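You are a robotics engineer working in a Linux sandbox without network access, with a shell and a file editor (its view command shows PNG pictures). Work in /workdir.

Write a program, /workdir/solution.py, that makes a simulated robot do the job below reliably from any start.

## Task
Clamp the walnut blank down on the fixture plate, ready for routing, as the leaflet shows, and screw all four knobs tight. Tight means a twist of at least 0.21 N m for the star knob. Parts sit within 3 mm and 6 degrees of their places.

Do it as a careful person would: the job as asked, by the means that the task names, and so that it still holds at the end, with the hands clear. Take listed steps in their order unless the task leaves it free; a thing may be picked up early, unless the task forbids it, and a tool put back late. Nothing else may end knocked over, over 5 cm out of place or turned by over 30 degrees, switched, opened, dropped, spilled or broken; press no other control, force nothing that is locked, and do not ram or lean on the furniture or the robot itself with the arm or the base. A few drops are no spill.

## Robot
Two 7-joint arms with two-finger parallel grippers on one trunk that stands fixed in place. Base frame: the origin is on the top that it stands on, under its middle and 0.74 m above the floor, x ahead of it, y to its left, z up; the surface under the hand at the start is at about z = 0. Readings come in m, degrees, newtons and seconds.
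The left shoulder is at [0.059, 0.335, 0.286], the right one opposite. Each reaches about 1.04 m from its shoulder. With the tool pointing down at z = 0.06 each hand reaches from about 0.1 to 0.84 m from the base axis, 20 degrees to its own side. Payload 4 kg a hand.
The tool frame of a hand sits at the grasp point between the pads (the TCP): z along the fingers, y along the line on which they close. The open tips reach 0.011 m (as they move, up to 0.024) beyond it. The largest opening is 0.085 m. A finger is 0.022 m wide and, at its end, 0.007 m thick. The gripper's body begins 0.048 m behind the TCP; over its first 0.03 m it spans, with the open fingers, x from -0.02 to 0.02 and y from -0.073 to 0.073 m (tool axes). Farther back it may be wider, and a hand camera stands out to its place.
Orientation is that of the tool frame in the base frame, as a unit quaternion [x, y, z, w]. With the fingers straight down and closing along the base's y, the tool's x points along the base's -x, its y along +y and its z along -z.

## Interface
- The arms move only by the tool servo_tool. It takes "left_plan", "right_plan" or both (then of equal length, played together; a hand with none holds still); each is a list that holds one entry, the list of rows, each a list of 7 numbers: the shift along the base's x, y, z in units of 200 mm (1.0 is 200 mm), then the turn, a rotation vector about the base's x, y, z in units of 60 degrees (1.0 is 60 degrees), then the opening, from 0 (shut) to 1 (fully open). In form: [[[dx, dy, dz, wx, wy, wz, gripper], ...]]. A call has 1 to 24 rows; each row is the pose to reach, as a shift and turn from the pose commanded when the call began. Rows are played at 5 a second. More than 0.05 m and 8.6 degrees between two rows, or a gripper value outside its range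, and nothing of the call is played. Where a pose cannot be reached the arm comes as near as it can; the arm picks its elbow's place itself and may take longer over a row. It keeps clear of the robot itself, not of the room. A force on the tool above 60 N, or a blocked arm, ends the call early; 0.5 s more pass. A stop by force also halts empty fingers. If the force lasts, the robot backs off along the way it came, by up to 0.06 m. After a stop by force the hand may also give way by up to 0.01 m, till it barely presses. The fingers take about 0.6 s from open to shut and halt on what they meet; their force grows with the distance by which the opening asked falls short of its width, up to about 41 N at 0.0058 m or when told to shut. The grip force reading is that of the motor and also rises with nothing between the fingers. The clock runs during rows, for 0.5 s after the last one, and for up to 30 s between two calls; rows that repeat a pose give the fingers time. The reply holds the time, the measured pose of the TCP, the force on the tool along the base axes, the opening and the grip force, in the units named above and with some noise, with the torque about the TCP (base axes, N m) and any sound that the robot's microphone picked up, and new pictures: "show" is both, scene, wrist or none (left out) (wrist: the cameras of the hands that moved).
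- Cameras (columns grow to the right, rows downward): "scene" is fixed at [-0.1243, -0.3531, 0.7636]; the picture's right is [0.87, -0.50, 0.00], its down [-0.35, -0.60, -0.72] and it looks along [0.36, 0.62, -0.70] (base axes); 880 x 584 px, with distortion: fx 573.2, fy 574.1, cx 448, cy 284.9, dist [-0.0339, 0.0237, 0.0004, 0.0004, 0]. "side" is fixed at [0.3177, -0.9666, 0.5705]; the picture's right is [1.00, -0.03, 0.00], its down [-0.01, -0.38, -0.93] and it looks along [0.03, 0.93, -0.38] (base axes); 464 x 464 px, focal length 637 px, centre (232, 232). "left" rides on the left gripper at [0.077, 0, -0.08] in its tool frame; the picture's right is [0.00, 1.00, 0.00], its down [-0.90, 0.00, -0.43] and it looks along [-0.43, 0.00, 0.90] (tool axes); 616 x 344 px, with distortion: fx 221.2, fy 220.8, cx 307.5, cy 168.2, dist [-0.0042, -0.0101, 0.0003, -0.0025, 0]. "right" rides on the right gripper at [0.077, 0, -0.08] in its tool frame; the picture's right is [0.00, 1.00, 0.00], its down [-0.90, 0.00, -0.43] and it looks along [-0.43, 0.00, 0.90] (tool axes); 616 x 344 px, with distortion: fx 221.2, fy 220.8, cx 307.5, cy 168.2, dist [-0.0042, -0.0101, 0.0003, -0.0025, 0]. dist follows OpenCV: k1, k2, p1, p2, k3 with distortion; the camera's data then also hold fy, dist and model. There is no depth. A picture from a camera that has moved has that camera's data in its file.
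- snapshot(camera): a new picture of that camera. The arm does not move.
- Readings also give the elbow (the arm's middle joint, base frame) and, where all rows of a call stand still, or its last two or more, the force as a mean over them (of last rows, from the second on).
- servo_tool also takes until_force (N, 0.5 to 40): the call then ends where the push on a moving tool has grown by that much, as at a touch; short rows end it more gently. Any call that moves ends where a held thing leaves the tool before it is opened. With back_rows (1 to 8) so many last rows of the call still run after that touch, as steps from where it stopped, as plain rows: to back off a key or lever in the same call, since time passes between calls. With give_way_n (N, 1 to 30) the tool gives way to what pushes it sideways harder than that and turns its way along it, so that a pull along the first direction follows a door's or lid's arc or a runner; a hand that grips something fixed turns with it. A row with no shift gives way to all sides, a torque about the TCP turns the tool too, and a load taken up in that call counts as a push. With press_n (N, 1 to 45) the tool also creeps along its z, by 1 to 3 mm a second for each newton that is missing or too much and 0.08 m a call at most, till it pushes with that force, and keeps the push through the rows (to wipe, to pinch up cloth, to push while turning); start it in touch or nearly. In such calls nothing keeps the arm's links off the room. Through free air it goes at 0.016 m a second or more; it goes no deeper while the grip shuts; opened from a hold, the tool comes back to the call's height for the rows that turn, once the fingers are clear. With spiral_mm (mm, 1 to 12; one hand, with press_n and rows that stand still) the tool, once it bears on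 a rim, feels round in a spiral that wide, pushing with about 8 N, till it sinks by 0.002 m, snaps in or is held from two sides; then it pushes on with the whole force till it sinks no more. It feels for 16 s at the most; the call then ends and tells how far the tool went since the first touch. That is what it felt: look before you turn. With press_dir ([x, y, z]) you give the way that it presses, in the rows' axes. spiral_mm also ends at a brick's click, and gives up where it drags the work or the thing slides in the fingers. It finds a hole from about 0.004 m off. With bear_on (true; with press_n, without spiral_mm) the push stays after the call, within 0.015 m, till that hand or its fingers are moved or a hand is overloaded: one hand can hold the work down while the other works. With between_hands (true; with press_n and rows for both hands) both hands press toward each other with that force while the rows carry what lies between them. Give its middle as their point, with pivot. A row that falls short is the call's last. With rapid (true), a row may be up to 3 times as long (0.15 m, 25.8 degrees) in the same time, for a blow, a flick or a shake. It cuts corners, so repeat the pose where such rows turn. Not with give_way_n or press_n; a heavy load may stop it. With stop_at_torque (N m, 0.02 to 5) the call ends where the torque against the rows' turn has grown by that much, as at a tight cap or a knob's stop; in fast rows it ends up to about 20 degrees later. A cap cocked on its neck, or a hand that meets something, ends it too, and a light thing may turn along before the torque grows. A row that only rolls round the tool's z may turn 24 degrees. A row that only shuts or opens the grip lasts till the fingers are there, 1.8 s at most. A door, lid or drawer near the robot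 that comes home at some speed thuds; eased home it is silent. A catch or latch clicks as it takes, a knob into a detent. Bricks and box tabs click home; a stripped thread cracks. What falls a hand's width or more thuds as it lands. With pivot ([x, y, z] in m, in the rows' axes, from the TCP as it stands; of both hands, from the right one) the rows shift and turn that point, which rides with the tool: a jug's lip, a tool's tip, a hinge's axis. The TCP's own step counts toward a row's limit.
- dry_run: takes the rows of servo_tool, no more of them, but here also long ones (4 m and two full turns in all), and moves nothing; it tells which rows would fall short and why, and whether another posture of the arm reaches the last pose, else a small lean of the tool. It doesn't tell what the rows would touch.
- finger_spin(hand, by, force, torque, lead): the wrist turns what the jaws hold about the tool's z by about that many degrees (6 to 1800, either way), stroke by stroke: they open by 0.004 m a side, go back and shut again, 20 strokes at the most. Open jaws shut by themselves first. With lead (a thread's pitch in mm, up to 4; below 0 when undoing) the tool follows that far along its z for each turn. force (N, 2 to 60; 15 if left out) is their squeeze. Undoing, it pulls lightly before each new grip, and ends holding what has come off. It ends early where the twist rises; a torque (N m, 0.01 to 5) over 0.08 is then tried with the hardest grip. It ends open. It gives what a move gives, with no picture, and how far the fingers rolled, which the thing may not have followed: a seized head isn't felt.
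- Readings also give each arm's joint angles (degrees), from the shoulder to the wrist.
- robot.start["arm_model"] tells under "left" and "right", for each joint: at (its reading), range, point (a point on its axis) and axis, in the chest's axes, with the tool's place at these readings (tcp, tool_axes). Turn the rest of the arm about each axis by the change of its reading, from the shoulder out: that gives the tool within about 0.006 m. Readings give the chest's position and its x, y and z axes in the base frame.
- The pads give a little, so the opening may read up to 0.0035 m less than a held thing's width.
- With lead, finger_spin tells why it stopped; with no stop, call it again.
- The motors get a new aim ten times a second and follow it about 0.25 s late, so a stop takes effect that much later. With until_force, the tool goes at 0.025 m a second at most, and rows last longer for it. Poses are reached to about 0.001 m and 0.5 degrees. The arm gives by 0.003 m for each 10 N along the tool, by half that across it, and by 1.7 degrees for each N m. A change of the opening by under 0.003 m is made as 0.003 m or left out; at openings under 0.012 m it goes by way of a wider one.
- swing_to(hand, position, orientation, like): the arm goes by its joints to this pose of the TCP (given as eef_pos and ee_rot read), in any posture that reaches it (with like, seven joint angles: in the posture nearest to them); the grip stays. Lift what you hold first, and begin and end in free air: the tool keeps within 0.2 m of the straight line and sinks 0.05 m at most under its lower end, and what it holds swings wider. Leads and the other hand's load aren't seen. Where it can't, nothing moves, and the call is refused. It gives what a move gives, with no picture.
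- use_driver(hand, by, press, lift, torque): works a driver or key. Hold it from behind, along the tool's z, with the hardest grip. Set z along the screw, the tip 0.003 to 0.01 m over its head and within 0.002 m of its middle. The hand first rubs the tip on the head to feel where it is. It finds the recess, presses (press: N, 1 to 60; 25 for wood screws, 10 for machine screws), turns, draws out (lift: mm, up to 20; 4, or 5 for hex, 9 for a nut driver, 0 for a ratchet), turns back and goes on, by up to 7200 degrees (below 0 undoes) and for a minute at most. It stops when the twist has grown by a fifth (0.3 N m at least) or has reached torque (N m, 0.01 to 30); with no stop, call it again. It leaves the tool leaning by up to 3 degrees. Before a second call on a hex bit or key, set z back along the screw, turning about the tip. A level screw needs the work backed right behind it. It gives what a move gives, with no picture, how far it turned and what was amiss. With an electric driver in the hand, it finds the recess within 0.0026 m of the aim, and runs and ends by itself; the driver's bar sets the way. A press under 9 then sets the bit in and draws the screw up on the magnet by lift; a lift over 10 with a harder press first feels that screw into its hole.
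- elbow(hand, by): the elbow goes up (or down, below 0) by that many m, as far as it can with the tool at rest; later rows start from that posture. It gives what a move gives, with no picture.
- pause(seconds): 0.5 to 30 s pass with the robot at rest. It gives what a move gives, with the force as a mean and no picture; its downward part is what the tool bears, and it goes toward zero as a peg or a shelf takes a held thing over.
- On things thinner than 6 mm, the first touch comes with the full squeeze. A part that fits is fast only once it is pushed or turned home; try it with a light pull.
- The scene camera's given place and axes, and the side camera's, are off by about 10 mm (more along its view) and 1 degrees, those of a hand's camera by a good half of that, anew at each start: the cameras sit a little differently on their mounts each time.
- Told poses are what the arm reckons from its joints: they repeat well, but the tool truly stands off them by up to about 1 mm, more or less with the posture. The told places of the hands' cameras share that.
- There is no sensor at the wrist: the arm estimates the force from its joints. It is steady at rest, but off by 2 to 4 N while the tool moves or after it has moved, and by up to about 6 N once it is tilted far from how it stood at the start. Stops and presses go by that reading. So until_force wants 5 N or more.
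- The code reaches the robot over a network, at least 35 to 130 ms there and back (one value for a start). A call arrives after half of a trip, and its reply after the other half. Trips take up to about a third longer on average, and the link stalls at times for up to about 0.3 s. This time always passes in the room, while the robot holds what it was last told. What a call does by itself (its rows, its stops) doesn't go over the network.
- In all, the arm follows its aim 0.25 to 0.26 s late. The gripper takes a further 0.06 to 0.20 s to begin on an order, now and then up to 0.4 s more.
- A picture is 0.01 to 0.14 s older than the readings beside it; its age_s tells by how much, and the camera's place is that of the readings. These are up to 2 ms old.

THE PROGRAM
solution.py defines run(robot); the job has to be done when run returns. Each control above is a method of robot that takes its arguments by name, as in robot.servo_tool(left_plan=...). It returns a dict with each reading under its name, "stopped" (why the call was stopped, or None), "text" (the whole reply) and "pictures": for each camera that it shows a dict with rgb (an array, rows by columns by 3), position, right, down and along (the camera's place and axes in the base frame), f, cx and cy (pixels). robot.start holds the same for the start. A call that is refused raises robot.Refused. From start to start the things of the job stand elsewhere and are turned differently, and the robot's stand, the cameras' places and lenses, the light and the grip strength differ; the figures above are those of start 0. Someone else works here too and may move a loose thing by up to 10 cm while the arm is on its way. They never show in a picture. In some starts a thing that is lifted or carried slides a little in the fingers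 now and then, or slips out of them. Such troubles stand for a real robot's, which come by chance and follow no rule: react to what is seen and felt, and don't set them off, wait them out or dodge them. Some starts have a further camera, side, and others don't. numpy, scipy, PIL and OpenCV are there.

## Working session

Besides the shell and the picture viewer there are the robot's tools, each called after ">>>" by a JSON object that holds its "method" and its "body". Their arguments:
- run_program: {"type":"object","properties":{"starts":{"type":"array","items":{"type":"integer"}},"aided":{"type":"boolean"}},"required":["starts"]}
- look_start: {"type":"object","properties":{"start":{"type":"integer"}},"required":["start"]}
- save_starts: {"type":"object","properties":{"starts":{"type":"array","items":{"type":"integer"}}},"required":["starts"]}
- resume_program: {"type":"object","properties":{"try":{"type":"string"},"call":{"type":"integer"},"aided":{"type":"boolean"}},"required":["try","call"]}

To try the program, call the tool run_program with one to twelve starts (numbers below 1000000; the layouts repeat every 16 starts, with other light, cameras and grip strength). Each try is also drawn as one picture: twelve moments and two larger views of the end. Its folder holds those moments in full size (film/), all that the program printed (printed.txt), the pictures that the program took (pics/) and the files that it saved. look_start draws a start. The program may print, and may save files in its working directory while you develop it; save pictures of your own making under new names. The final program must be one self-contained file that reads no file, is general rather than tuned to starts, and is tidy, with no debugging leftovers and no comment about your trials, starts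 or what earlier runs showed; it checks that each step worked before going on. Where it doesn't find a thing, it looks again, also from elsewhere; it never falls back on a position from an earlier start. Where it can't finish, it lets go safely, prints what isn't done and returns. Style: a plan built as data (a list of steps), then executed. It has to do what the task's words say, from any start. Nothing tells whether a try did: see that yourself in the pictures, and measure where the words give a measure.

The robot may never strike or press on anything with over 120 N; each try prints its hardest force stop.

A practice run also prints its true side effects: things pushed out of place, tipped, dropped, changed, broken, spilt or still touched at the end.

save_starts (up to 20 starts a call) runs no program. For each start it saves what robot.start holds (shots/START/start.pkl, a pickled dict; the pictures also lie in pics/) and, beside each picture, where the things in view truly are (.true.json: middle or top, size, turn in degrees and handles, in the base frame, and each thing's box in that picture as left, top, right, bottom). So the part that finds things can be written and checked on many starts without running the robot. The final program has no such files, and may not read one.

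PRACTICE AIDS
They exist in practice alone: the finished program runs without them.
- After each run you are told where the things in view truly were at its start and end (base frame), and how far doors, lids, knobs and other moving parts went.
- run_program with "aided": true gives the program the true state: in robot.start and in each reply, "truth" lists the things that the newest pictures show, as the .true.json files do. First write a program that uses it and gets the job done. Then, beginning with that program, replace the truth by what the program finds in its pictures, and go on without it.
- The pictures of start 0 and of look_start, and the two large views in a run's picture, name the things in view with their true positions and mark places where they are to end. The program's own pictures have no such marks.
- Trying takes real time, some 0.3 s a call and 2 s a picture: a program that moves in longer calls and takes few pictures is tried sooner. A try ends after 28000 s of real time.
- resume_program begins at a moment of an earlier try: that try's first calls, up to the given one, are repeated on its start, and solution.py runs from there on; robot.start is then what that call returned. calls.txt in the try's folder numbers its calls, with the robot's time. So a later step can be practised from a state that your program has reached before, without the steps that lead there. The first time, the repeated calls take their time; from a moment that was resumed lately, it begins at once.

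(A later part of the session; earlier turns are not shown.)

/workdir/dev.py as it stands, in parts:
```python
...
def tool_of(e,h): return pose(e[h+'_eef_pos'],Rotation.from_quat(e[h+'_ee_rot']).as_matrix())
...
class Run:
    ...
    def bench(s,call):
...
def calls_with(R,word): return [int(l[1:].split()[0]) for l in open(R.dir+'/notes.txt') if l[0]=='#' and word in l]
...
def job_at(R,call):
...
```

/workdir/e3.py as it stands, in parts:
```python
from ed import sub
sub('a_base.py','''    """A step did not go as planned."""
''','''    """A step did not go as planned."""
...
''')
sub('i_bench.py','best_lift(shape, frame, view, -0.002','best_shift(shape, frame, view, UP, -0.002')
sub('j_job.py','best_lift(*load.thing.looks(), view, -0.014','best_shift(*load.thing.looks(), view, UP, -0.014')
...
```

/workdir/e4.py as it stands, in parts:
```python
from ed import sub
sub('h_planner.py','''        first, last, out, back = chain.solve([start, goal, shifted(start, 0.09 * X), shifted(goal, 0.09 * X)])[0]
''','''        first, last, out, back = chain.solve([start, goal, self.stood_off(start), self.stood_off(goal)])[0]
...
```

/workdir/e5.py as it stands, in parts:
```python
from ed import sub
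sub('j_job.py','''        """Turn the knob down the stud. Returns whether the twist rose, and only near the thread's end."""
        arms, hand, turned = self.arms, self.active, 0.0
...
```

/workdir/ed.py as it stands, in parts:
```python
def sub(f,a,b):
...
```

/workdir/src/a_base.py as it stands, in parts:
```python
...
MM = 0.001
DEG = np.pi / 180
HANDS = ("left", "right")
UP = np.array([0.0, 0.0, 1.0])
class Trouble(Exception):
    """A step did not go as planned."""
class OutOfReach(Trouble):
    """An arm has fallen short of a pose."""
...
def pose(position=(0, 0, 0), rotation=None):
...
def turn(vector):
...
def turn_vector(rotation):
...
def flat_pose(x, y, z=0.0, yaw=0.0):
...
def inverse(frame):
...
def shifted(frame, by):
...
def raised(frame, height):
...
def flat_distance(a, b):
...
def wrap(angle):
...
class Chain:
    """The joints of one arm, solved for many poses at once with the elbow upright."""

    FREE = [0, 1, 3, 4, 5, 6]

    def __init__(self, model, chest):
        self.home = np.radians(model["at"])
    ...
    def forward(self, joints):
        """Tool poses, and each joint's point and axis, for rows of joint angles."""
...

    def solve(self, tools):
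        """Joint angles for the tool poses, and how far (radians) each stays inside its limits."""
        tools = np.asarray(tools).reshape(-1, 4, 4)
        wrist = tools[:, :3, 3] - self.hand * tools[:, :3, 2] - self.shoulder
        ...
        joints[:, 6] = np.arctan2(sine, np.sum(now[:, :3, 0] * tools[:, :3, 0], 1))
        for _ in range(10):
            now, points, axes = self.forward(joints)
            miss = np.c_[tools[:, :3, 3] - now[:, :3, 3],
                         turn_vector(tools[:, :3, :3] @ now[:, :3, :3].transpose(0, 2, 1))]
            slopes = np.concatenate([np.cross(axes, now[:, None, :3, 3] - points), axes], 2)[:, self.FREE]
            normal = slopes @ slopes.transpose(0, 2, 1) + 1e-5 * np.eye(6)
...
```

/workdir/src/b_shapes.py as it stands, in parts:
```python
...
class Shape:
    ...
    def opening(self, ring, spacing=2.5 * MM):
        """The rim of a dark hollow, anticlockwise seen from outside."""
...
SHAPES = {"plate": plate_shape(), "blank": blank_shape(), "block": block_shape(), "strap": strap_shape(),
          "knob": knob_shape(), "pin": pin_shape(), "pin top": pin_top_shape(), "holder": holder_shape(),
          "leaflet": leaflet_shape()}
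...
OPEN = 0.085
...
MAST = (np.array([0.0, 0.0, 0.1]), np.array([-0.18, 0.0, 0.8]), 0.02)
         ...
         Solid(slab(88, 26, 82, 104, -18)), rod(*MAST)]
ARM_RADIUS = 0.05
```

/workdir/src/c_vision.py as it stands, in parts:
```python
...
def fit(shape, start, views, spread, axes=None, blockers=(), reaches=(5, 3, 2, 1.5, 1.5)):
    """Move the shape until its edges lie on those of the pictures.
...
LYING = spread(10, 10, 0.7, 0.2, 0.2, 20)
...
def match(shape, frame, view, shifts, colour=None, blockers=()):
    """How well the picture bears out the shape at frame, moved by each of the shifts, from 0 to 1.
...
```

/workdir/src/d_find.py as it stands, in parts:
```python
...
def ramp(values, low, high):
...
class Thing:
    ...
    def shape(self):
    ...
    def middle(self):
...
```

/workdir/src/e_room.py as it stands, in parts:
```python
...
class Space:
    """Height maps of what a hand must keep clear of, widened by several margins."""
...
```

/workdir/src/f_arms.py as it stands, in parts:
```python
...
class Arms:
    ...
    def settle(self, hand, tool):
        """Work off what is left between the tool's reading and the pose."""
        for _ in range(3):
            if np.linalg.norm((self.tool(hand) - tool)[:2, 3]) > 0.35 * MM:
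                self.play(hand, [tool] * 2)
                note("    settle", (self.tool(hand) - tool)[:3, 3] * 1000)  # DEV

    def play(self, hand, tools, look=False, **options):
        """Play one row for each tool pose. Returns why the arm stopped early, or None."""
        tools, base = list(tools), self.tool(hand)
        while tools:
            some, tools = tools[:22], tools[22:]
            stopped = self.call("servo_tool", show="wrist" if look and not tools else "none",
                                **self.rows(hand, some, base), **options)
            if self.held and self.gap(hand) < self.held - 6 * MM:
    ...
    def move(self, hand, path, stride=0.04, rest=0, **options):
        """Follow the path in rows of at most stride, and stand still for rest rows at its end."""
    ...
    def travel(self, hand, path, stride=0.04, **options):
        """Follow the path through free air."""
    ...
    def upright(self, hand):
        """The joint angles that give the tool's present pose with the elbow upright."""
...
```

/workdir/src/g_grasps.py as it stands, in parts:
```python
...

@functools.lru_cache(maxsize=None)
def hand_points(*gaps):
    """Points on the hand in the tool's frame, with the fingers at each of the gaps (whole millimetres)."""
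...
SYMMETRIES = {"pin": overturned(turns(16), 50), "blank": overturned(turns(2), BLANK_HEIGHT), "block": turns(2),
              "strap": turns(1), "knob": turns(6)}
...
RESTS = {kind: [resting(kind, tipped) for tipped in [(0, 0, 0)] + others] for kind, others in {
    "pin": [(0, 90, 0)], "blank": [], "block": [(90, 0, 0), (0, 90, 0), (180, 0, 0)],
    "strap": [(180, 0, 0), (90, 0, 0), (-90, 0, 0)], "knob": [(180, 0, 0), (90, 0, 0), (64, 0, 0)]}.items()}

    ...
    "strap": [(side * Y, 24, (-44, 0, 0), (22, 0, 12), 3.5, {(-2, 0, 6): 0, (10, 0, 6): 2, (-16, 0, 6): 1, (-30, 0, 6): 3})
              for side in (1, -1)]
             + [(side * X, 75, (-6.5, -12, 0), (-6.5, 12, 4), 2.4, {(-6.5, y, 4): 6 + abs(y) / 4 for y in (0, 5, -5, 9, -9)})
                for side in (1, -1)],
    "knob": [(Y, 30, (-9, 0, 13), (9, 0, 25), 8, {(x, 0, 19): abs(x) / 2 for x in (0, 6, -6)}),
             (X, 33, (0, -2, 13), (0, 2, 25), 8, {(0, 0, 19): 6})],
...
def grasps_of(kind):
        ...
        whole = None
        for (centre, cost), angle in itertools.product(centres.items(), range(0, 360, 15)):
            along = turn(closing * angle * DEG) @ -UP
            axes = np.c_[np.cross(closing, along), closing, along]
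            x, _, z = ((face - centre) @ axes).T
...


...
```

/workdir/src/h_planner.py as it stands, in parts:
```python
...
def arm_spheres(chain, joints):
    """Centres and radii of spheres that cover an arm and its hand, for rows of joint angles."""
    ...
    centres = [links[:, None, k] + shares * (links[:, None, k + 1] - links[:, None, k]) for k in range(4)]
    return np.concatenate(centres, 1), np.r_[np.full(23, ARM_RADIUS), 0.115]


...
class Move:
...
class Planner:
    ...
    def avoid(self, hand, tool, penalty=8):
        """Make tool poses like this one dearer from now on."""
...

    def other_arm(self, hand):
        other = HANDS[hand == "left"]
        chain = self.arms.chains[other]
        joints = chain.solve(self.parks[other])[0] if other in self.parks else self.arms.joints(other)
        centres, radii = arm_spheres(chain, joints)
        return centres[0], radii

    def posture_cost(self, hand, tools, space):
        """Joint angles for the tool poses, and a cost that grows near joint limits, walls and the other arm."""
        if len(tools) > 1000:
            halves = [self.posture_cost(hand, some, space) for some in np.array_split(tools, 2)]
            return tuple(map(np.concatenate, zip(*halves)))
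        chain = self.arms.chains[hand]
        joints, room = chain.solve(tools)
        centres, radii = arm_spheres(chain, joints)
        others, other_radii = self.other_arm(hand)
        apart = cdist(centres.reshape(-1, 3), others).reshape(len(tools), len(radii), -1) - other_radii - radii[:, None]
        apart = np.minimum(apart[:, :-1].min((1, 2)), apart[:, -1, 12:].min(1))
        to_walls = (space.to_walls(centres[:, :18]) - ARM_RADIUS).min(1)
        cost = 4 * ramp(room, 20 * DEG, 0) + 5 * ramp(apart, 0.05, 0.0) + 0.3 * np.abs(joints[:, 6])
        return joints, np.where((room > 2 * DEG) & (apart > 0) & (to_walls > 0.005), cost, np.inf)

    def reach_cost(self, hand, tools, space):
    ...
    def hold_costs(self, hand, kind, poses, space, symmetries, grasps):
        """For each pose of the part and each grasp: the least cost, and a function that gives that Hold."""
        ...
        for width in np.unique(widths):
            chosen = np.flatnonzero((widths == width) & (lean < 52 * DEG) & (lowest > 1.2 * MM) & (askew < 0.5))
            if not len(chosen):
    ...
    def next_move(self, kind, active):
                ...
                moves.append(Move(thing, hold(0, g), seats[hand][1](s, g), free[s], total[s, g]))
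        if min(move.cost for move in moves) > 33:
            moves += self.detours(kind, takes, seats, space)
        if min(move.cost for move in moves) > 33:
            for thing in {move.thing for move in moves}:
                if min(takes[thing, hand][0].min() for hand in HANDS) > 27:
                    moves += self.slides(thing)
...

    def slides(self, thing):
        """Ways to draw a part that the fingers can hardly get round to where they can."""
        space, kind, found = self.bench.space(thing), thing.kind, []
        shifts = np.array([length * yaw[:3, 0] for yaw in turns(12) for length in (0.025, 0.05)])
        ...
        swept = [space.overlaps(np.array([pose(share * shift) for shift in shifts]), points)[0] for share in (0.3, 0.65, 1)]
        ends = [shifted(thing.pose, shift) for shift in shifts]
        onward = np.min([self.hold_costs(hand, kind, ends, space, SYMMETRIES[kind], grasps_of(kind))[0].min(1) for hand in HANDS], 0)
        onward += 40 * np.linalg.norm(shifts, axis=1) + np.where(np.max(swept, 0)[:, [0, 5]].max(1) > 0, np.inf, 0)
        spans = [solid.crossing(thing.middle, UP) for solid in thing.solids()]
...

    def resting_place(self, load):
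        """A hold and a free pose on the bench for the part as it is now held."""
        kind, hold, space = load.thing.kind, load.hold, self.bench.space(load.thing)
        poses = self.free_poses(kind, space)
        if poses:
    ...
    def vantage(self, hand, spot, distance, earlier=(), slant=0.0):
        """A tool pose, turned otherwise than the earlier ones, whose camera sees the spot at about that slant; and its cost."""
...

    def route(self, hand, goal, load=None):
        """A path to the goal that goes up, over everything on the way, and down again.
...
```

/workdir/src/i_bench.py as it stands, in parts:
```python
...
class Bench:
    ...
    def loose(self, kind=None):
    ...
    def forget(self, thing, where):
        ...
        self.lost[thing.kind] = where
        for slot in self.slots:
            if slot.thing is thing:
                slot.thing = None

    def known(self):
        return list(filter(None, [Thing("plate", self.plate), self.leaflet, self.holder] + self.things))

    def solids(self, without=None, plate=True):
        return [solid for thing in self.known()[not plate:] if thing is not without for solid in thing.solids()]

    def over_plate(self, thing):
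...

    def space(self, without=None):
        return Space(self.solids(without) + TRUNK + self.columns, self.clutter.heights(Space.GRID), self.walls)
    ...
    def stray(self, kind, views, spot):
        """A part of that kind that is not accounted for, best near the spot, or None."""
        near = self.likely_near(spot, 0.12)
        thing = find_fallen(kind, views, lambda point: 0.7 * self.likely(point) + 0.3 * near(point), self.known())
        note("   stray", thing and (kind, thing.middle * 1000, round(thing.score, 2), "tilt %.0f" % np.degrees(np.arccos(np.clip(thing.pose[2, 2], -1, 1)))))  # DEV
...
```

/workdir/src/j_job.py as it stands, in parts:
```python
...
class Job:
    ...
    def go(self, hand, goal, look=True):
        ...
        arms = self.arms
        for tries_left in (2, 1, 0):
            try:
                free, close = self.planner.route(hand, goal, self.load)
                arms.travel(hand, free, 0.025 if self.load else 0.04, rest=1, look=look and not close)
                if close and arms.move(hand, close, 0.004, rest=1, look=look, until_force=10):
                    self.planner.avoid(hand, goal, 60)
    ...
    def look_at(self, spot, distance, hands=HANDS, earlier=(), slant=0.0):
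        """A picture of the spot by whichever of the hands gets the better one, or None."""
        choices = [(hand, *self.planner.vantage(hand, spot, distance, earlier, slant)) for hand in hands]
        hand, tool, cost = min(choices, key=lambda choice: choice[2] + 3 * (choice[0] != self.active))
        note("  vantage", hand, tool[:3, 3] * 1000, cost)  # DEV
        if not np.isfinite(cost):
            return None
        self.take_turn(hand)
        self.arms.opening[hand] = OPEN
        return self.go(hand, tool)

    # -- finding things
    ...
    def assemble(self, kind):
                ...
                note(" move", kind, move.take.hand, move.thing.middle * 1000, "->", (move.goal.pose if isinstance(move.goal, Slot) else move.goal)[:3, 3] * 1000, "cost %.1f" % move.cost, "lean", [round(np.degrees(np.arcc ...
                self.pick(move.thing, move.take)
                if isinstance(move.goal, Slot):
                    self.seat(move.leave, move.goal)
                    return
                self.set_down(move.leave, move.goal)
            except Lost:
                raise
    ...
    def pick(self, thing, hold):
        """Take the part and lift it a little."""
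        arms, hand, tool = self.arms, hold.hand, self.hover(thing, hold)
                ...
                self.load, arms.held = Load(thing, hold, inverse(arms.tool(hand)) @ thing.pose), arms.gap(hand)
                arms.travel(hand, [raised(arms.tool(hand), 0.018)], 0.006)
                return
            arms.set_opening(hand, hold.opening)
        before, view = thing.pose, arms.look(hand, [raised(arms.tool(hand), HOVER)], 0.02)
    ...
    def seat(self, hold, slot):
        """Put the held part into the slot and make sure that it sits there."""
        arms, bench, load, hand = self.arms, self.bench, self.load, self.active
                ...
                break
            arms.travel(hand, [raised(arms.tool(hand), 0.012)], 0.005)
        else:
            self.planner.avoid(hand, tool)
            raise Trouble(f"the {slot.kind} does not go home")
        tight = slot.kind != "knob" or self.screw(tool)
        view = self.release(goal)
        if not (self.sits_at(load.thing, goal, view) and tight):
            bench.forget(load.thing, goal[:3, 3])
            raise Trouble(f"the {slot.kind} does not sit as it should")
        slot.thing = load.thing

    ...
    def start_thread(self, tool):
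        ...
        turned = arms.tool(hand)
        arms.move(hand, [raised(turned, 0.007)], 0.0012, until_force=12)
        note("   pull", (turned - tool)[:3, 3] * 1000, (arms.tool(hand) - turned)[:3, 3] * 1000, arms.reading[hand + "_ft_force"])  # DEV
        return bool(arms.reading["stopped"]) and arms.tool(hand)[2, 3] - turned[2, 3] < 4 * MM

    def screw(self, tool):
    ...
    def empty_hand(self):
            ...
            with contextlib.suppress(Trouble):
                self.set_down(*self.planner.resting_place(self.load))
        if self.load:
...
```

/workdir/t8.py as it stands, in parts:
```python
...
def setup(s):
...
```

```bash
cd /workdir && cat > t31.py <<'E'
from dev import *
def follow(ch,q,tools,W,k0=0,mid=None):
    q=q.copy()
    for T in tools:
        for it in range(3):
            now,p,a=ch.forward(q);now,p,a=now[0],p[0],a[0]
            miss=np.r_[T[:3,3]-now[:3,3],turn_vector(T[:3,:3]@now[:3,:3].T)]
            J=np.c_[np.cross(a,now[:3,3]-p),a].T
            Jp=(W[:,None]*J.T)@np.linalg.inv(J@(W[:,None]*J.T)+1e-6*np.eye(6))
            q=q+Jp@miss
            if k0 and it==0: q=q+k0*(np.eye(7)-Jp@J)@(mid-q)
    return q
D=[]
for name in ('023_start138','023_start145','023_start147'):
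    R=Run(name);prev=R.start
    for r in R.trace:
        if r['control']=='dry_run': continue
        if r['control']=='servo_tool' and not r['stopped']:
            a=r['arguments'];h='left' if 'left_plan' in a else 'right';rows=np.array(a[h+'_plan'][0])
            if len(rows)>6 and len(a)==2:
                T0=tool_of(prev,h);tools=[pose(T0[:3,3]+x[:3]*.2,turn(x[3:6]*60*DEG)@T0[:3,:3]) for x in rows]
                D.append((h,np.radians(prev[h+'_joint angles']),tools,np.radians(r[h+'_joint angles'])))
        prev=r
print(len(D),np.degrees(CH['left'].limits).T)
pickle.dump(D,open('v/drift.pkl','wb'))
E_=[]
for h,q0,tools,q1 in D:
    q=follow(CH[h],q0,tools,np.ones(7));E_.append(np.degrees([q0[2],q1[2],q[2],q1[1],q0[6],q1[6],len(tools)*DEG]))
E_=np.array(E_);print(np.std(E_[:,1]-E_[:,0]),np.std(E_[:,1]-E_[:,2]));print(E_[np.argsort(-abs(E_[:,1]-E_[:,0]))[:25]].round())
E
python3 t31.py
```

```text
386 [[-175. -126. -175.    2. -175. -117. -175.]
 [ 175.  126.  175.  145.  175.  117.  175.]]
25.575342220219337 1.286242662897056
[[   2.  -54.  -54.   12.    0.    0.   19.]
 [  22.   78.   78.   11.   28.   19.   22.]
 [   5.  -50.  -47.   25.    0.    1.   22.]
 [   2.  -52.  -54.   12.    1.    1.   19.]
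 [   7.   58.   58.  -11.  -51.  -12.   20.]
 [ -32.   17.   16.   -3.   43.    2.   22.]
 [   2.  -45.  -46.   38.    0.  -25.   22.]
 [ -19.   28.   27.   -5.   -6.   -3.   18.]
 [ -18.   29.   27.   26.  110.  -16.   22.]
 [ -22.   23.   20.   -4.  -67.   -2.   20.]
 [   7.   53.   51.   69.   43.  -56.   12.]
 [  11.  -34.  -33.   44. -151.    5.   22.]
 [   7.   53.   52.   68.   43.  -56.   12.]
 [ -20.   26.   23.   -5.  -77.   -2.   22.]
 [   7.   53.   52.   68.   42.  -55.   12.]
 [   2.  -43.  -43.   23. -104.   38.   22.]
 [   7.   52.   52.   68.   42.  -56.   12.]
 [   8.   53.   52.   68.   44.  -55.   12.]
 [   8.   53.   52.   68.   43.  -55.   12.]
 [   7.   52.   51.   68.   42.  -56.   12.]
 [   8.   53.   52.   68.   43.  -55.   12.]
 [   7.   52.   52.   68.   43.  -56.   12.]
 [   7.   52.   52.   68.   43.  -55.   12.]
 [   8.   53.   52.   68.   43.  -55.   12.]
 [  -8.  -52.  -51.   47.  -79.   72.   22.]]
```

```bash
cd /workdir && cp -r src v/src_bak2 && cat ed.py && python3 - <<'E'
from ed import sub
sub('a_base.py','''    """The joints of one arm, solved for many poses at once with the elbow upright."""

    FREE = [0, 1, 3, 4, 5, 6]

''','''    """The joints of one arm."""

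''')
sub('a_base.py','''    def solve(self, tools):
        """Joint angles for the tool poses, and how far (radians) each stays inside its limits."""
''','''    def approach(self, joints, tools, free=(1, 1, 1, 1, 1, 1, 1)):
        """The joint angles after the least step of the free joints toward the tool poses, and the misses before it."""
        now, points, axes = self.forward(joints)
        miss = np.c_[tools[:, :3, 3] - now[:, :3, 3], turn_vector(tools[:, :3, :3] @ now[:, :3, :3].transpose(0, 2, 1))]
        slopes = np.concatenate([np.cross(axes, now[:, None, :3, 3] - points), axes], 2) * np.array(free)[:, None]
        step = np.linalg.solve(slopes @ slopes.transpose(0, 2, 1) + 1e-5 * np.eye(7), slopes @ miss[..., None])[..., 0]
        return joints + np.clip(step, -0.5, 0.5), np.linalg.norm(miss, axis=1)

    def room(self, joints):
        """How far rows of joint angles stay from their limits, and from a straight elbow or wrist."""
        room = np.minimum(joints - self.limits[:, 0], self.limits[:, 1] - joints).min(1)
        return np.minimum(room, np.minimum(joints[:, 3], joints[:, 5]) - 15 * DEG)

    def follow(self, joints, tools):
        """The joint angles with which the arm passes the tool poses. It moves them least, so its elbow drifts."""
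        rows = [np.atleast_2d(joints)]
        for tool in tools:
            rows.append(self.approach(self.approach(rows[-1], tool[None])[0], tool[None])[0])
        return np.vstack(rows[1:])

    def solve(self, tools):
        """Joint angles for the tool poses with the elbow upright, and the room that they leave."""
''')
s=open('src/a_base.py').read()
i=s.index("        for _ in range(10):\n            now, points, axes = self.forward(joints)")
s=s[:i]+'''        for _ in range(10):
            joints, miss = self.approach(joints, tools, (1, 1, 0, 1, 1, 1, 1))
        joints = wrap(joints)
        return joints, np.where(miss < 1e-3, self.room(joints), -1.0)
'''
open('src/a_base.py','w').write(s)

sub('h_planner.py',"    return np.concatenate(centres, 1), np.r_[np.full(23, ARM_RADIUS), 0.115]",
 "    return np.concatenate(centres, 1), np.r_[np.full(11, ARM_RADIUS), ELBOW_RADIUS, np.full(11, ARM_RADIUS), 0.115]")
sub('b_shapes.py',"ARM_RADIUS = 0.05\n","ARM_RADIUS, ELBOW_RADIUS = 0.05, 0.075\n")
sub('h_planner.py','''    def other_arm(self, hand):
        other = HANDS[hand == "left"]
''','''    def other_arm(self, hand):
        """Centres and radii of spheres that cover the mast and the other arm."""
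        other = HANDS[hand == "left"]
''')
sub('h_planner.py',"        return centres[0], radii\n","        return np.vstack([np.linspace(*MAST[:2], 12), centres[0]]), np.r_[np.full(12, MAST[2] + 0.01), radii]\n")
sub('h_planner.py','''    def posture_cost(self, hand, tools, space):
        """Joint angles for the tool poses, and a cost that grows near joint limits, walls and the other arm."""
        if len(tools) > 1000:
            halves = [self.posture_cost(hand, some, space) for some in np.array_split(tools, 2)]
            return tuple(map(np.concatenate, zip(*halves)))
        chain = self.arms.chains[hand]
        joints, room = chain.solve(tools)
        centres, radii = arm_spheres(chain, joints)
        others, other_radii = self.other_arm(hand)
        apart = cdist(centres.reshape(-1, 3), others).reshape(len(tools), len(radii), -1) - other_radii - radii[:, None]
        apart = np.minimum(apart[:, :-1].min((1, 2)), apart[:, -1, 12:].min(1))
        to_walls = (space.to_walls(centres[:, :18]) - ARM_RADIUS).min(1)
        cost = 4 * ramp(room, 20 * DEG, 0) + 5 * ramp(apart, 0.05, 0.0) + 0.3 * np.abs(joints[:, 6])
        return joints, np.where((room > 2 * DEG) & (apart > 0) & (to_walls > 0.005), cost, np.inf)
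''','''    def joint_cost(self, hand, joints, room, space):
        """A cost for rows of joint angles that grows near their limits, the walls, the mast and the other arm."""
        centres, radii = arm_spheres(self.arms.chains[hand], joints)
        others, other_radii = self.other_arm(hand)
        apart = cdist(centres.reshape(-1, 3), others).reshape(len(joints), len(radii), -1) - other_radii - radii[:, None]
        apart = np.minimum(apart[:, :-1].min((1, 2)), apart[:, -1, -12:].min(1))
        to_walls = (space.to_walls(centres) - radii)[:, :18].min(1)
        cost = 4 * ramp(room, 20 * DEG, 0) + 5 * ramp(apart, 0.05, 0.0) + 0.3 * np.abs(joints[:, 6])
        return np.where((room > 2 * DEG) & (apart > 0) & (to_walls > 0.005), cost, np.inf)

    def posture_cost(self, hand, tools, space):
        """Joint angles for the tool poses with the elbow upright, and their cost."""
        solved = [self.arms.chains[hand].solve(some) for some in np.array_split(tools, 1 + len(tools) // 800)]
        return np.vstack([joints for joints, _ in solved]), np.concatenate([self.joint_cost(hand, *each, space) for each in solved])
''')
sub('h_planner.py','''    def route(self, hand, goal, load=None):''','''    def halt_to_swing(self, hand, path):
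        """After how many poses of the path the elbow must be swung upright before its drift does harm, or None."""
        chain, space, tools = self.arms.chains[hand], self.bench.space(), np.array(path[::-4][::-1])
        joints, (upright, planned) = chain.follow(self.arms.joints(hand), tools), self.posture_cost(hand, tools, space)
        drift = np.abs(joints - upright)[:, :3].max(1)
        harm = np.isinf(self.joint_cost(hand, joints, chain.room(joints), space)) & np.isfinite(planned) & (drift > 12 * DEG)
        return 4 * np.argmax(drift > 0.6 * drift[np.argmax(harm)]) if harm.any() else None

    def route(self, hand, goal, load=None):''')

sub('j_job.py','''        for tries_left in (2, 1, 0):
            try:
                free, close = self.planner.route(hand, goal, self.load)
                arms.travel(hand, free, 0.025 if self.load else 0.04, rest=1, look=look and not close)
''','''        for tries_left in (4, 3, 2, 1, 0):
            try:
                free, close = self.planner.route(hand, goal, self.load)
                halt, stride = self.planner.halt_to_swing(hand, free + close), 0.025 if self.load else 0.04
                if halt is not None:
                    note("   halt", halt, len(free))  # DEV
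                    arms.travel(hand, free[:halt + 1], stride)
                    raise OutOfReach(f"the {hand} elbow is in the way")
                arms.travel(hand, free, stride, rest=1, look=look and not close)
''')
sub('j_job.py','''        choices = [(hand, *self.planner.vantage(hand, spot, distance, earlier, slant)) for hand in hands]
        hand, tool, cost = min(choices, key=lambda choice: choice[2] + 3 * (choice[0] != self.active))
        note("  vantage", hand, tool[:3, 3] * 1000, cost)  # DEV
        if not np.isfinite(cost):
            return None
        self.take_turn(hand)
        self.arms.opening[hand] = OPEN
        return self.go(hand, tool)
''','''        for _ in range(3):
            choices = [(hand, *self.planner.vantage(hand, spot, distance, earlier, slant)) for hand in hands]
            hand, tool, cost = min(choices, key=lambda choice: choice[2] + 3 * (choice[0] != self.active))
            note("  vantage", hand, tool[:3, 3] * 1000, cost)  # DEV
            if np.isfinite(cost):
                self.take_turn(hand)
                self.arms.opening[hand] = OPEN
                with contextlib.suppress(Trouble):
                    return self.go(hand, tool)
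            earlier, distance = [*earlier, tool], distance + 0.04
        return None
''')
sub('j_job.py','''                self.pick(move.thing, move.take)
                if isinstance(move.goal, Slot):
                    self.seat(move.leave, move.goal)
                    return
                self.set_down(move.leave, move.goal)
''','''                if not self.pick(move.thing, move.take):
                    return self.fasten(*self.bench.slot_round(move.thing))
                if isinstance(move.goal, Slot):
                    return self.fasten(move.goal, self.seat(move.leave, move.goal))
                self.set_down(move.leave, move.goal)
''')
sub('j_job.py','''        """Take the part and lift it a little."""''','''        """Take the part and lift it a little. Returns whether it came along, which a knob on its thread does not."""''')
sub('j_job.py','''                arms.travel(hand, [raised(arms.tool(hand), 0.018)], 0.006)
                return
''','''                return not arms.move(hand, [raised(arms.tool(hand), 0.018)], 0.005, until_force=16)
''')
sub('j_job.py','''        """Put the held part into the slot and make sure that it sits there."""''','''        """Put the held part into the slot. Returns the part's pose there."""''')
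sub('j_job.py','''                break
            arms.travel(hand, [raised(arms.tool(hand), 0.012)], 0.005)
        else:
            self.planner.avoid(hand, tool)
            raise Trouble(f"the {slot.kind} does not go home")
        tight = slot.kind != "knob" or self.screw(tool)
        view = self.release(goal)
        if not (self.sits_at(load.thing, goal, view) and tight):
            bench.forget(load.thing, goal[:3, 3])
''','''                return goal
            arms.travel(hand, [raised(arms.tool(hand), 0.012)], 0.005)
        self.planner.avoid(hand, tool)
        raise Trouble(f"the {slot.kind} does not go home")

    def fasten(self, slot, goal):
        """Screw the part down if it is a knob, let go of it and make sure that it sits at goal."""
        load = self.load
        tight = slot.kind != "knob" or self.screw(goal @ inverse(load.grip))
        view = self.release(goal)
        if not (self.sits_at(load.thing, goal, view) and tight):
            self.bench.forget(load.thing, goal[:3, 3])
''')
sub('j_job.py','''        arms.move(hand, [raised(turned, 0.007)], 0.0012, until_force=12)
        note("   pull", (turned - tool)[:3, 3] * 1000, (arms.tool(hand) - turned)[:3, 3] * 1000, arms.reading[hand + "_ft_force"])  # DEV
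        return bool(arms.reading["stopped"]) and arms.tool(hand)[2, 3] - turned[2, 3] < 4 * MM
''','''        withstood = arms.move(hand, [raised(turned, 0.016)], 0.0015, until_force=12)
        note("   pull", (turned - tool)[:3, 3] * 1000, (arms.tool(hand) - turned)[:3, 3] * 1000, arms.reading[hand + "_ft_force"])  # DEV
        return bool(withstood)
''')
sub('i_bench.py','''    def space(self, without=None):''','''    def slot_round(self, thing):
        """The free slot in which a part that will not be lifted stands, and the part's pose once it is home there."""
        for slot in self.slots:
            home = pose((self.plate @ slot.pose)[:3, 3], thing.pose[:3, :3])
            if slot.kind == thing.kind and slot.thing is None and flat_distance(home, thing.pose) < 4 * MM:
                return slot, pose(np.r_[thing.pose[:2, 3], home[2, 3]], home[:3, :3])
        raise Trouble(f"the {thing.kind} is caught")

    def space(self, without=None):''')
sub('i_bench.py','''        near = self.likely_near(spot, 0.12)
''','''        for slot in self.slots:
            home = self.plate @ slot.pose
            if slot.kind == kind and slot.thing is None and np.linalg.norm((home[:3, 3] - spot)[:2]) < 0.03:
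                tries = [[self.sighted(Thing(kind, raised(home, lift)), view) for view in views] for lift in (0, 0.003, 0.006)]
                seen = max(tries, key=lambda things: sum(thing.score for thing in things))
                note("   in slot", [round(t.score, 2) for t in seen], [round(flat_distance(t.pose, home) * 1000, 1) for t in seen], seen[0].middle * 1000)  # DEV
                if sum(thing.score > 0.4 and flat_distance(thing.pose, home) < 2.5 * MM for thing in seen) > 1:
                    return max(seen, key=lambda thing: thing.score)
        near = self.likely_near(spot, 0.12)
''')
E
cat > t32.py <<'E'
from dev import *
import dev
def note(*a): print(*a)
dev.note=note
for name,ks,spot in (('023_start138',(226,227,228),(368,-175)),('023_start147',(214,215,216),(368,15)),('023_start147',(214,215,216),(272,15))):
    R=Run(name);b=R.bench(ks[0]);V=[R.view(k) for k in ks]
    th=min(b.loose('knob'),key=lambda t:np.linalg.norm(t.middle[:2]-({'023_start138':(.144,-.141)}.get(name,(.324,-.244)))));b.forget(th,th.middle)
    t=b.stray('knob',V,np.r_[spot,0]*MM);print(t and (t.middle*1e3,t.score))
R=Run('023_start138');job=job_at(R,248);job.planner.arms=job.arms
f,c=job.planner.route('left',job.planner.parks['left']);t0=time.time();print(job.planner.halt_to_swing('left',f+c),len(f),time.time()-t0)
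E
python3 t32.py 2>&1 | cut -c1-200
```

```text
def sub(f,a,b):
    f='/workdir/src/'+f; s=open(f).read(); assert s.count(a)==1,(f,a[:60],s.count(a)); open(f,'w').write(s.replace(a,b))
   in slot [0.91, 0.82, 0.75] [0.2, 0.3, 0.3] [ 368.07 -175.19   74.56]
(array([ 368.07, -175.19,   74.56]), 0.9146933249535416)
   in slot [0.82, 0.72, 0.66] [0.4, 0.9, 1.2] [367.82  16.02  74.48]
(array([367.82,  16.02,  74.48]), 0.8153269930405479)
   in slot [0.08, np.float64(0.09), 0.12] [9.3, 3.8, 7.7] [265.32   9.48  68.54]
     candidate knob [367.28  26.89  80.9 ] (np.float32(0.16), array([0.23, 0.61, 0.  , 1.  ]))
     candidate knob [360.54  14.69  98.49] (np.float64(0.34), array([0.49, 0.74, 3.3 , 1.  ]))
     candidate knob [492.4  -93.61  95.3 ] (np.float64(0.04), array([0.32, 0.19, 9.18, 1.  ]))
     candidate knob [518.56 -35.33  76.41] (np.float32(0.1), array([0.32, 0.2 , 0.  , 1.  ]))
     candidate knob [ 499.54 -108.49   99.98] (np.float64(0.09), array([0.27, 0.21, 1.65, 1.  ]))
   stray ('knob', array([367.8 ,  14.91,  73.69]), np.float64(0.34), 'tilt 3')
(array([367.8 ,  14.91,  73.69]), np.float64(0.3393477631897172))
0 261 0.10574126243591309
```

```bash
cd /workdir && cat > t33.py <<'E'
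import pickle,glob,numpy as np,sys,re
NAME={'locating pin':'pin','walnut blank':'blank','heel block':'block','strap clamp':'strap','star knob':'knob'}
for d in sorted(glob.glob('runs/'+(sys.argv[1] if len(sys.argv)>1 else '*'))):
    try: L=open(d+'/notes.txt').read().split('\n');x=pickle.load(open(d+'/trace.pkl','rb'))
    except Exception: continue
    T=x[1];kind=None;n=0
    for l in L:
        m=re.match(r'#(\d+)\s+move (\w+) (\w+)',l)
        if m: kind,h=m.group(2),m.group(3);n+=1
        if 'TROUBLE' in l and ('slipped' in l or 'left the tool' in l):
            k=int(l[1:].split()[0]);r=T[k-1];p=np.array(r[h+'_eef_pos'])
            before=[t for q in T[:k-1] for t in q.get('truth',[]) if NAME.get(t['name'])==kind]
            after={}
            for q in T[k:k+6]:
                for t in q.get('truth',[]):
                    if NAME.get(t['name'])==kind and not any(np.linalg.norm(np.subtract(t['centre'],b['centre']))<0.0015 for b in before): after[tuple(t['centre'])]=t
            print(d[5:],k,kind,(p*1000).round(),[((np.array(c)*1000).round().tolist(),t.get('tilt')) for c,t in after.items()][:2])
    print('   ',d[5:],n,'moves') if len(sys.argv)>2 else None
E
python3 t33.py
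```

```text
012_start3 50 blank [436. 261.  98.] []
015_start104 31 pin [ 318. -600.  146.] []
019_start118 180 strap [ 215. -174.   88.] [([189.0, -209.0, 12.0], 90)]
019_start119 75 blank [316. 521.  45.] [([320.0, 532.0, 10.0], 0)]
019_start122 167 strap [ 285. -432.   80.] [([244.0, -442.0, 6.0], 180)]
023_start138 225 knob [ 368. -175.  135.] []
```

```bash
cd /workdir && python3 - <<'E'
from ed import sub
sub('g_grasps.py','''"strap": [(180, 0, 0), (90, 0, 0), (-90, 0, 0)], "knob"''','''"strap": [(180, 0, 0), (90, 0, 0), (-90, 0, 0), (0, -90, 0)], "knob"''')
sub('g_grasps.py','''                for side in (1, -1)],
    "knob"''','''                for side in (1, -1)]
             + [(side * UP, 12, (-44, -12, 0), (17, 12, 0), 8, {(x, 0, 6): 1 - x / 15 for x in (0, -15)}) for side in (1, -1)],
    "knob"''')
sub('g_grasps.py','''        for (centre, cost), angle in itertools.product(centres.items(), range(0, 360, 15)):
            along = turn(closing * angle * DEG) @ -UP
''','''        for (centre, cost), angle in itertools.product(centres.items(), GRASP_ANGLES):
            along = turn(closing * angle * DEG) @ (-Y if closing[2] else -UP)
''')
sub('g_grasps.py','''@functools.lru_cache(maxsize=None)
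def grasps_of(kind):''','''# A quarter turn of a part on the bench takes unequal leans, since the camera stands out on one side of the hand.
GRASP_ANGLES = [quarter + angle for quarter in (0, 90, 180, 270) for angle in (0, 15, 30, 37.5, 45, 52.5, 60, 75)]


@functools.lru_cache(maxsize=None)
def grasps_of(kind):''')
sub('h_planner.py',"(lean < 52 * DEG)","(lean < 54 * DEG)")
sub('h_planner.py','''        if min(move.cost for move in moves) > 33:
            for thing in {move.thing for move in moves}:
                if min(takes[thing, hand][0].min() for hand in HANDS) > 27:
                    moves += self.slides(thing)
''','''        if min(move.cost for move in moves) > 33:
            for thing in {move.thing for move in moves}:
                easiest = min(takes[thing, hand][0].min() for hand in HANDS)
                moves += [slide for slide in self.slides(thing) if slide.cost < easiest] if easiest > 27 else []
''')
E
python3 - <<'E'
from dev import *
for k in COUNTS: print(k,len(grasps_of(k)))
print(RESTS['strap'][4])
E
(OMP_NUM_THREADS=1 timeout 550 python3 t30.py 1 > v/o1.txt 2>&1 & OMP_NUM_THREADS=1 timeout 550 python3 t30.py 14 > v/o2.txt 2>&1; wait); cat v/o1.txt v/o2.txt
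```

```text
pin 79
blank 254
block 540
strap 1842
knob 237
[[ 0.   -0.   -1.    0.01]
 [ 0.    1.   -0.   -0.  ]
 [ 1.    0.    0.    0.04]
 [ 0.    0.    0.    1.  ]]
1 pin 0 [250. 234.] ['R4 0°>0° w12 SEAT 2s']
1 pin 1 [250. 286.] ['slideR25/15°[ -0. -50.]', 'R18 38°>53° w12 SEAT 1s']
1 block 1 [72. 55.] ['slideR25/30°[50.  0.]', 'R38 0°>0° w40 tilt90 10s', 'R19 45°>45° w40 SEAT 1s']
1 block 2 [515. 257.] ['R46 45°>45° w20 tilt90 10s', 'L20 45°>45° w20 SEAT 1s']
1 block 3 [185. 144.] ['L45 45°>45° w40 tilt90 10s', 'L18 45°>45° w40 SEAT 1s']
1 strap 1 [ 230. -238.] ['L49 0°>0° w24 tilt180 32s', 'L35 38°>53° w24 tilt90 33s', 'L11 52°>38° w24 SEAT 1s']
1 strap 2 [113. -30.] ['L36 38°>52° w12 tilt90 31s', 'R13 45°>45° w24 SEAT 1s']
1 strap 3 [ 357. -196.] ['R37 38°>52° w12 tilt90 31s', 'L15 52°>38° w24 SEAT 1s']
1 strap 4 [ 230. -238.] ['R14 45°>45° w24 SEAT 1s']
1 knob 1 [ 382. -349.] ['R69 38°>53° w33 tilt90 17s', 'L37 45°>45° w33 tilt0 22s', 'L1 0°>0° w30 SEAT 4s']
1 knob 2 [ 296. -342.] ['R35 45°>45° w33 tilt0 16s', 'R0 0°>0° w30 SEAT 4s']
1 knob 3 [ 563. -296.] ['L28 31°>45° w30 tilt0 16s', 'L1 0°>0° w30 SEAT 3s']
14 pin 0 [300. 684.] ['L3 0°>0° w12 SEAT 2s']
14 pin 1 [300. 736.] ['FAIL']
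14 block 1 [317. 726.] ['L24 37°>53° w40 SEAT 1s']
14 block 2 [ 64. 655.] ['L17 37°>53° w20 SEAT 1s']
14 block 3 [344. 804.] ['L37 45°>45° w20 tilt90 13s', 'L15 37°>53° w20 SEAT 0s']
14 strap 1 [118. 240.] ['L38 38°>53° w24 tilt90 34s', 'L12 52°>38° w24 SEAT 1s']
14 strap 2 [ 83. 150.] ['R40 38°>52° w12 tilt90 33s', 'L16 45°>45° w24 SEAT 1s']
14 strap 3 [544. 178.] ['L50 0°>0° w12 tilt90 32s', 'L37 45°>45° w12 tilt90 33s', 'L14 52°>38° w24 SEAT 1s']
14 strap 4 [118. 240.] ['L33 30°>30° w12 tilt90 33s', 'L12 52°>38° w24 SEAT 1s']
14 knob 1 [359. 208.] ['L62 38°>53° w33 tilt90 22s', 'L31 45°>45° w33 tilt0 17s', 'L4 0°>0° w30 SEAT 3s']
14 knob 2 [323. 263.] ['L31 37°>53° w33 tilt0 20s', 'L2 0°>0° w30 SEAT 2s']
14 knob 3 [461. 192.] ['L25 28°>53° w30 tilt0 21s', 'L2 0°>0° w30 SEAT 2s']
```

```bash
cd /workdir && cat > t34.py <<'E'
from t8 import *
s,kind,r=14,'pin',1
job,at=setup(s);b=job.bench;rng=np.random.default_rng(s*10+r);pl=job.planner
order=list(COUNTS);th=b.loose(kind)[rng.integers(COUNTS[kind])]
for t,sl in zip([t for t in b.loose(kind) if t is not th],[sl for sl in b.slots if sl.kind==kind]): t.pose=b.plate@sl.pose;sl.thing=t
th.pose=flat_pose(*(th.middle[:2]+[0.04,0]),0,rng.uniform(0,6.28))@RESTS[kind][r]
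print(th.pose,[(t.kind,t.middle*1e3) for t in b.things if np.linalg.norm(t.middle-th.middle)<0.12])
for h in HANDS:
    c,_=pl.hold_costs(h,kind,[th.pose],b.space(th),SYMMETRIES[kind],grasps_of(kind));print(h,np.sort(c[0])[:8])
print([(x.hand,x.cost,x.shift) for x in pl.slides(th)])
E
python3 t34.py
```

```text
[[ 0.    0.02  1.    0.28]
 [-0.    1.   -0.02  0.74]
 [-1.    0.    0.    0.01]
 [ 0.    0.    0.    1.  ]] [('pin', array([300., 736.,   6.])), ('block', array([317. , 726. ,  16.5])), ('block', array([344. , 804. ,  16.5]))]
left [inf inf inf inf inf inf inf inf]
right [inf inf inf inf inf inf inf inf]
[('left', np.float64(inf), array([0.03, 0.  , 0.  ])), ('left', np.float64(inf), array([0.05, 0.  , 0.  ])), ('left', np.float64(inf), array([0.02, 0.01, 0.  ])), ('left', np.float64(inf), array([0.04, 0.02, 0.  ])), ('left', np.float64(inf), array([0.01, 0.02, 0.  ])), ('right', np.float64(inf), array([0.03, 0.  , 0.  ])), ('right', np.float64(inf), array([0.05, 0.  , 0.  ])), ('right', np.float64(inf), array([0.02, 0.01, 0.  ])), ('right', np.float64(inf), array([0.04, 0.02, 0.  ])), ('right', np.float64(inf), array([0.01, 0.02, 0.  ]))]
```

```bash
cd /workdir && python3 - <<'E'
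from ed import sub
sub('i_bench.py','''    def solids(self, without=None, plate=True):
        return [solid for thing in self.known()[not plate:] if thing is not without for solid in thing.solids()]''','''    def solids(self, *without, plate=True):
        return [solid for thing in self.known()[not plate:] if thing not in without for solid in thing.solids()]''')
sub('i_bench.py','''    def space(self, without=None):
        return Space(self.solids(without) +''','''    def space(self, *without):
        return Space(self.solids(*without) +''')
sub('h_planner.py','''                moves += [slide for slide in self.slides(thing) if slide.cost < easiest] if easiest > 27 else []
''','''                if easiest > 27:
                    moves += [way for way in self.slides(thing) + self.clearances(thing) if way.cost < easiest]
''')
sub('h_planner.py','''    def slides(self, thing):''','''    def ease(self, kind, poses, space):
        """For each pose of a part, the cost of the easiest hold."""
        return np.min([self.hold_costs(hand, kind, poses, space, SYMMETRIES[kind], grasps_of(kind))[0].min(1) for hand in HANDS], 0)

    def clearances(self, thing):
        """Moves that take away a loose neighbour which keeps the fingers from the part."""
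        bench, moves = self.bench, []
        for other in bench.loose():
            apart = np.linalg.norm(other.middle - thing.middle) - other.shape.radius - thing.shape.radius
            onward = self.ease(thing.kind, [thing.pose], bench.space(thing, other))[0] if other is not thing and apart < 0.04 else np.inf
            for hand in HANDS if onward < 40 else ():
                costs, hold = self.hold_costs(hand, other.kind, [other.pose], bench.space(other), SYMMETRIES[other.kind], grasps_of(other.kind))
                with contextlib.suppress(Trouble):
                    take = hold(0, np.argmin(costs))
                    moves.append(Move(other, take, *self.resting_place(other, take), costs.min() + onward + 15))
        return moves

    def slides(self, thing):''')
sub('h_planner.py','''        ends = [shifted(thing.pose, shift) for shift in shifts]
        onward = np.min([self.hold_costs(hand, kind, ends, space, SYMMETRIES[kind], grasps_of(kind))[0].min(1) for hand in HANDS], 0)
''','''        onward = self.ease(thing.kind, [shifted(thing.pose, shift) for shift in shifts], space)
''')
sub('h_planner.py',"        space, kind, found = self.bench.space(thing), thing.kind, []","        space, found = self.bench.space(thing), []")
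sub('h_planner.py','''    def resting_place(self, load):
        """A hold and a free pose on the bench for the part as it is now held."""
        kind, hold, space = load.thing.kind, load.hold, self.bench.space(load.thing)
''','''    def resting_place(self, thing, hold):
        """A hold and a free pose on the bench for a part that is held like that."""
        kind, space = thing.kind, self.bench.space(thing)
''')
sub('j_job.py',"self.planner.resting_place(self.load))","self.planner.resting_place(self.load.thing, self.load.hold))")
E
python3 t34.py; grep -n "resting_place\|def free_poses" -A0 src/*.py; sed -i 's/^print(\[(x.hand.*/print([(x.thing.kind,x.cost) for x in pl.clearances(th)])/' t34.py; python3 t34.py | tail -1
```

```text
[[ 0.    0.02  1.    0.28]
 [-0.    1.   -0.02  0.74]
 [-1.    0.    0.    0.01]
 [ 0.    0.    0.    1.  ]] [('pin', array([300., 736.,   6.])), ('block', array([317. , 726. ,  16.5])), ('block', array([344. , 804. ,  16.5]))]
left [inf inf inf inf inf inf inf inf]
right [inf inf inf inf inf inf inf inf]
[('left', np.float64(inf), array([0.03, 0.  , 0.  ])), ('left', np.float64(inf), array([0.05, 0.  , 0.  ])), ('left', np.float64(inf), array([0.02, 0.01, 0.  ])), ('left', np.float64(inf), array([0.04, 0.02, 0.  ])), ('left', np.float64(inf), array([0.01, 0.02, 0.  ])), ('right', np.float64(inf), array([0.03, 0.  , 0.  ])), ('right', np.float64(inf), array([0.05, 0.  , 0.  ])), ('right', np.float64(inf), array([0.02, 0.01, 0.  ])), ('right', np.float64(inf), array([0.04, 0.02, 0.  ])), ('right', np.float64(inf), array([0.01, 0.02, 0.  ]))]
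src/h_planner.py:175:                    moves.append(Move(other, take, *self.resting_place(other, take), costs.min() + onward + 15))
--
src/h_planner.py:196:    def resting_place(self, thing, hold):
--
src/h_planner.py:206:    def free_poses(self, kind, space):
--
src/j_job.py:390:                self.set_down(*self.planner.resting_place(self.load.thing, self.load.hold))
[('block', np.float64(16.413669863983852)), ('block', np.float64(inf))]
```

```bash
cd /workdir && cat > t35.py <<'E'
from dev import *
sh=SHAPES['strap'];FL=[pose(sh.middle,turn(a*np.pi))@pose(-sh.middle) for a in (np.zeros(3),X,Y,UP)]
def hyp(P,V,bl): return np.array([fit(sh,P@F,V,LYING,None,bl,(3,2,1.5,1.5)).support for F in FL])
for name in ('023_start138','023_start145','023_start147','019_start112','019_start116','019_start123','019_start125'):
    R=Run(name);out=[]
    for k in calls_with(R,'refit strap'):
        k=max(c for c in R.calls if c<=k);v=R.view(k);b=R.bench(k)
        th=min(b.loose('strap'),key=lambda t:np.linalg.norm(t.middle[:2]-v.tool[:2,3]));s=b.sighted(th,v)
        out.append((hyp(s.pose,[v],b.solids(th))*100).round().astype(int).tolist())
    print(name,out)
E
python3 t35.py; grep -n "DROPTRUTH strap" runs/022*/notes.txt | cut -c1-150; grep -n -A12 "slipped" runs/019_start122/notes.txt | cut -c1-150|head -30
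```

```text
023_start138 [[90, 74, 72, 60], [94, 69, 72, 59], [88, 75, 65, 65], [13, 12, 9, 8], [17, 12, 16, 17]]
023_start145 [[89, 78, 68, 64], [92, 83, 69, 69], [92, 83, 66, 67], [93, 73, 72, 61]]
023_start147 [[71, 68, 66, 70], [82, 69, 74, 63], [84, 56, 60, 47], [85, 74, 68, 60]]
019_start112 [[87, 69, 69, 63], [92, 83, 66, 65], [92, 80, 60, 62], [87, 62, 68, 55]]
019_start116 [[90, 78, 73, 72], [89, 80, 72, 61], [85, 77, 82, 73], [94, 83, 61, 60]]
019_start123 [[92, 82, 68, 68], [95, 83, 64, 63], [92, 59, 59, 57], [1, 1, 1, 0], [4, 5, 4, 4], [91, 83, 65, 64]]
019_start125 [[85, 71, 67, 61], [77, 59, 65, 53], [84, 74, 63, 62], [91, 81, 66, 66]]
runs/022_start129/notes.txt:118:#75   DROPTRUTH strap [0.184, -0.096, 0.006] -172.0 180
runs/022_start129/notes.txt:225:#192   DROPTRUTH strap [0.303, -0.113, 0.03] -53.0 180
runs/022_start130/notes.txt:137:#86   DROPTRUTH strap [0.159, -0.07, 0.006] 50.0 180
runs/022_start130/notes.txt:252:#206   DROPTRUTH strap [0.3, -0.067, 0.042] -154.0 20
runs/022_start132/notes.txt:117:#72   DROPTRUTH strap [0.404, -0.207, 0.006] 129.0 180
runs/022_start135/notes.txt:123:#76   DROPTRUTH strap [0.36, -0.086, 0.019] 23.0 20
runs/022_start135/notes.txt:214:#167   DROPTRUTH strap [0.287, -0.071, 0.006] 95.0 0
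runs/022_start135/notes.txt:215:#167   DROPTRUTH strap [0.36, -0.086, 0.019] 23.0 20
runs/022_start135/notes.txt:216:#167   DROPTRUTH strap [0.323, -0.336, 0.006] -177.0 0
runs/022_start141/notes.txt:135:#77   DROPTRUTH strap [0.381, 0.051, 0.006] -37.0 0
runs/022_start141/notes.txt:232:#178   DROPTRUTH strap [0.256, -0.146, 0.006] -105.0 0
runs/022_start141/notes.txt:233:#178   DROPTRUTH strap [0.365, 0.173, 0.03] 166.0 0
195:#167  TROUBLE the part slipped out of the fingers
196-#167   vantage right [ 284.08 -432.61  147.43] 3.06
197-#168    seen strap [ 242.42 -442.74] 16.4 0.73
198-#168    seen strap [ 241.09 -443.15] 16.4 0.72
199-#168  move strap right [ 242.42 -442.74    5.36] -> [-48. -45.  43.] cost 17.6 lean [15] 24.0 34.0
200-#170    refit strap 0.74 [0.76 0.15 0.01] -0.1
201-#173    at grasp [ 0.07  0.16 -0.64 -0.06 -0.19  0.1 ]
202-#174    gap 24.0 24.0
203-#174    grasp view strap 0.67 0.54 0.76
204-#176    slide strap 0.0
205-#176    aim 0.6 [ 0.11  0.28 -0.13]
206-#178     settle [-0.13  0.82  0.33]
207-#179     settle [ 0.27 -1.08 -0.07]
```

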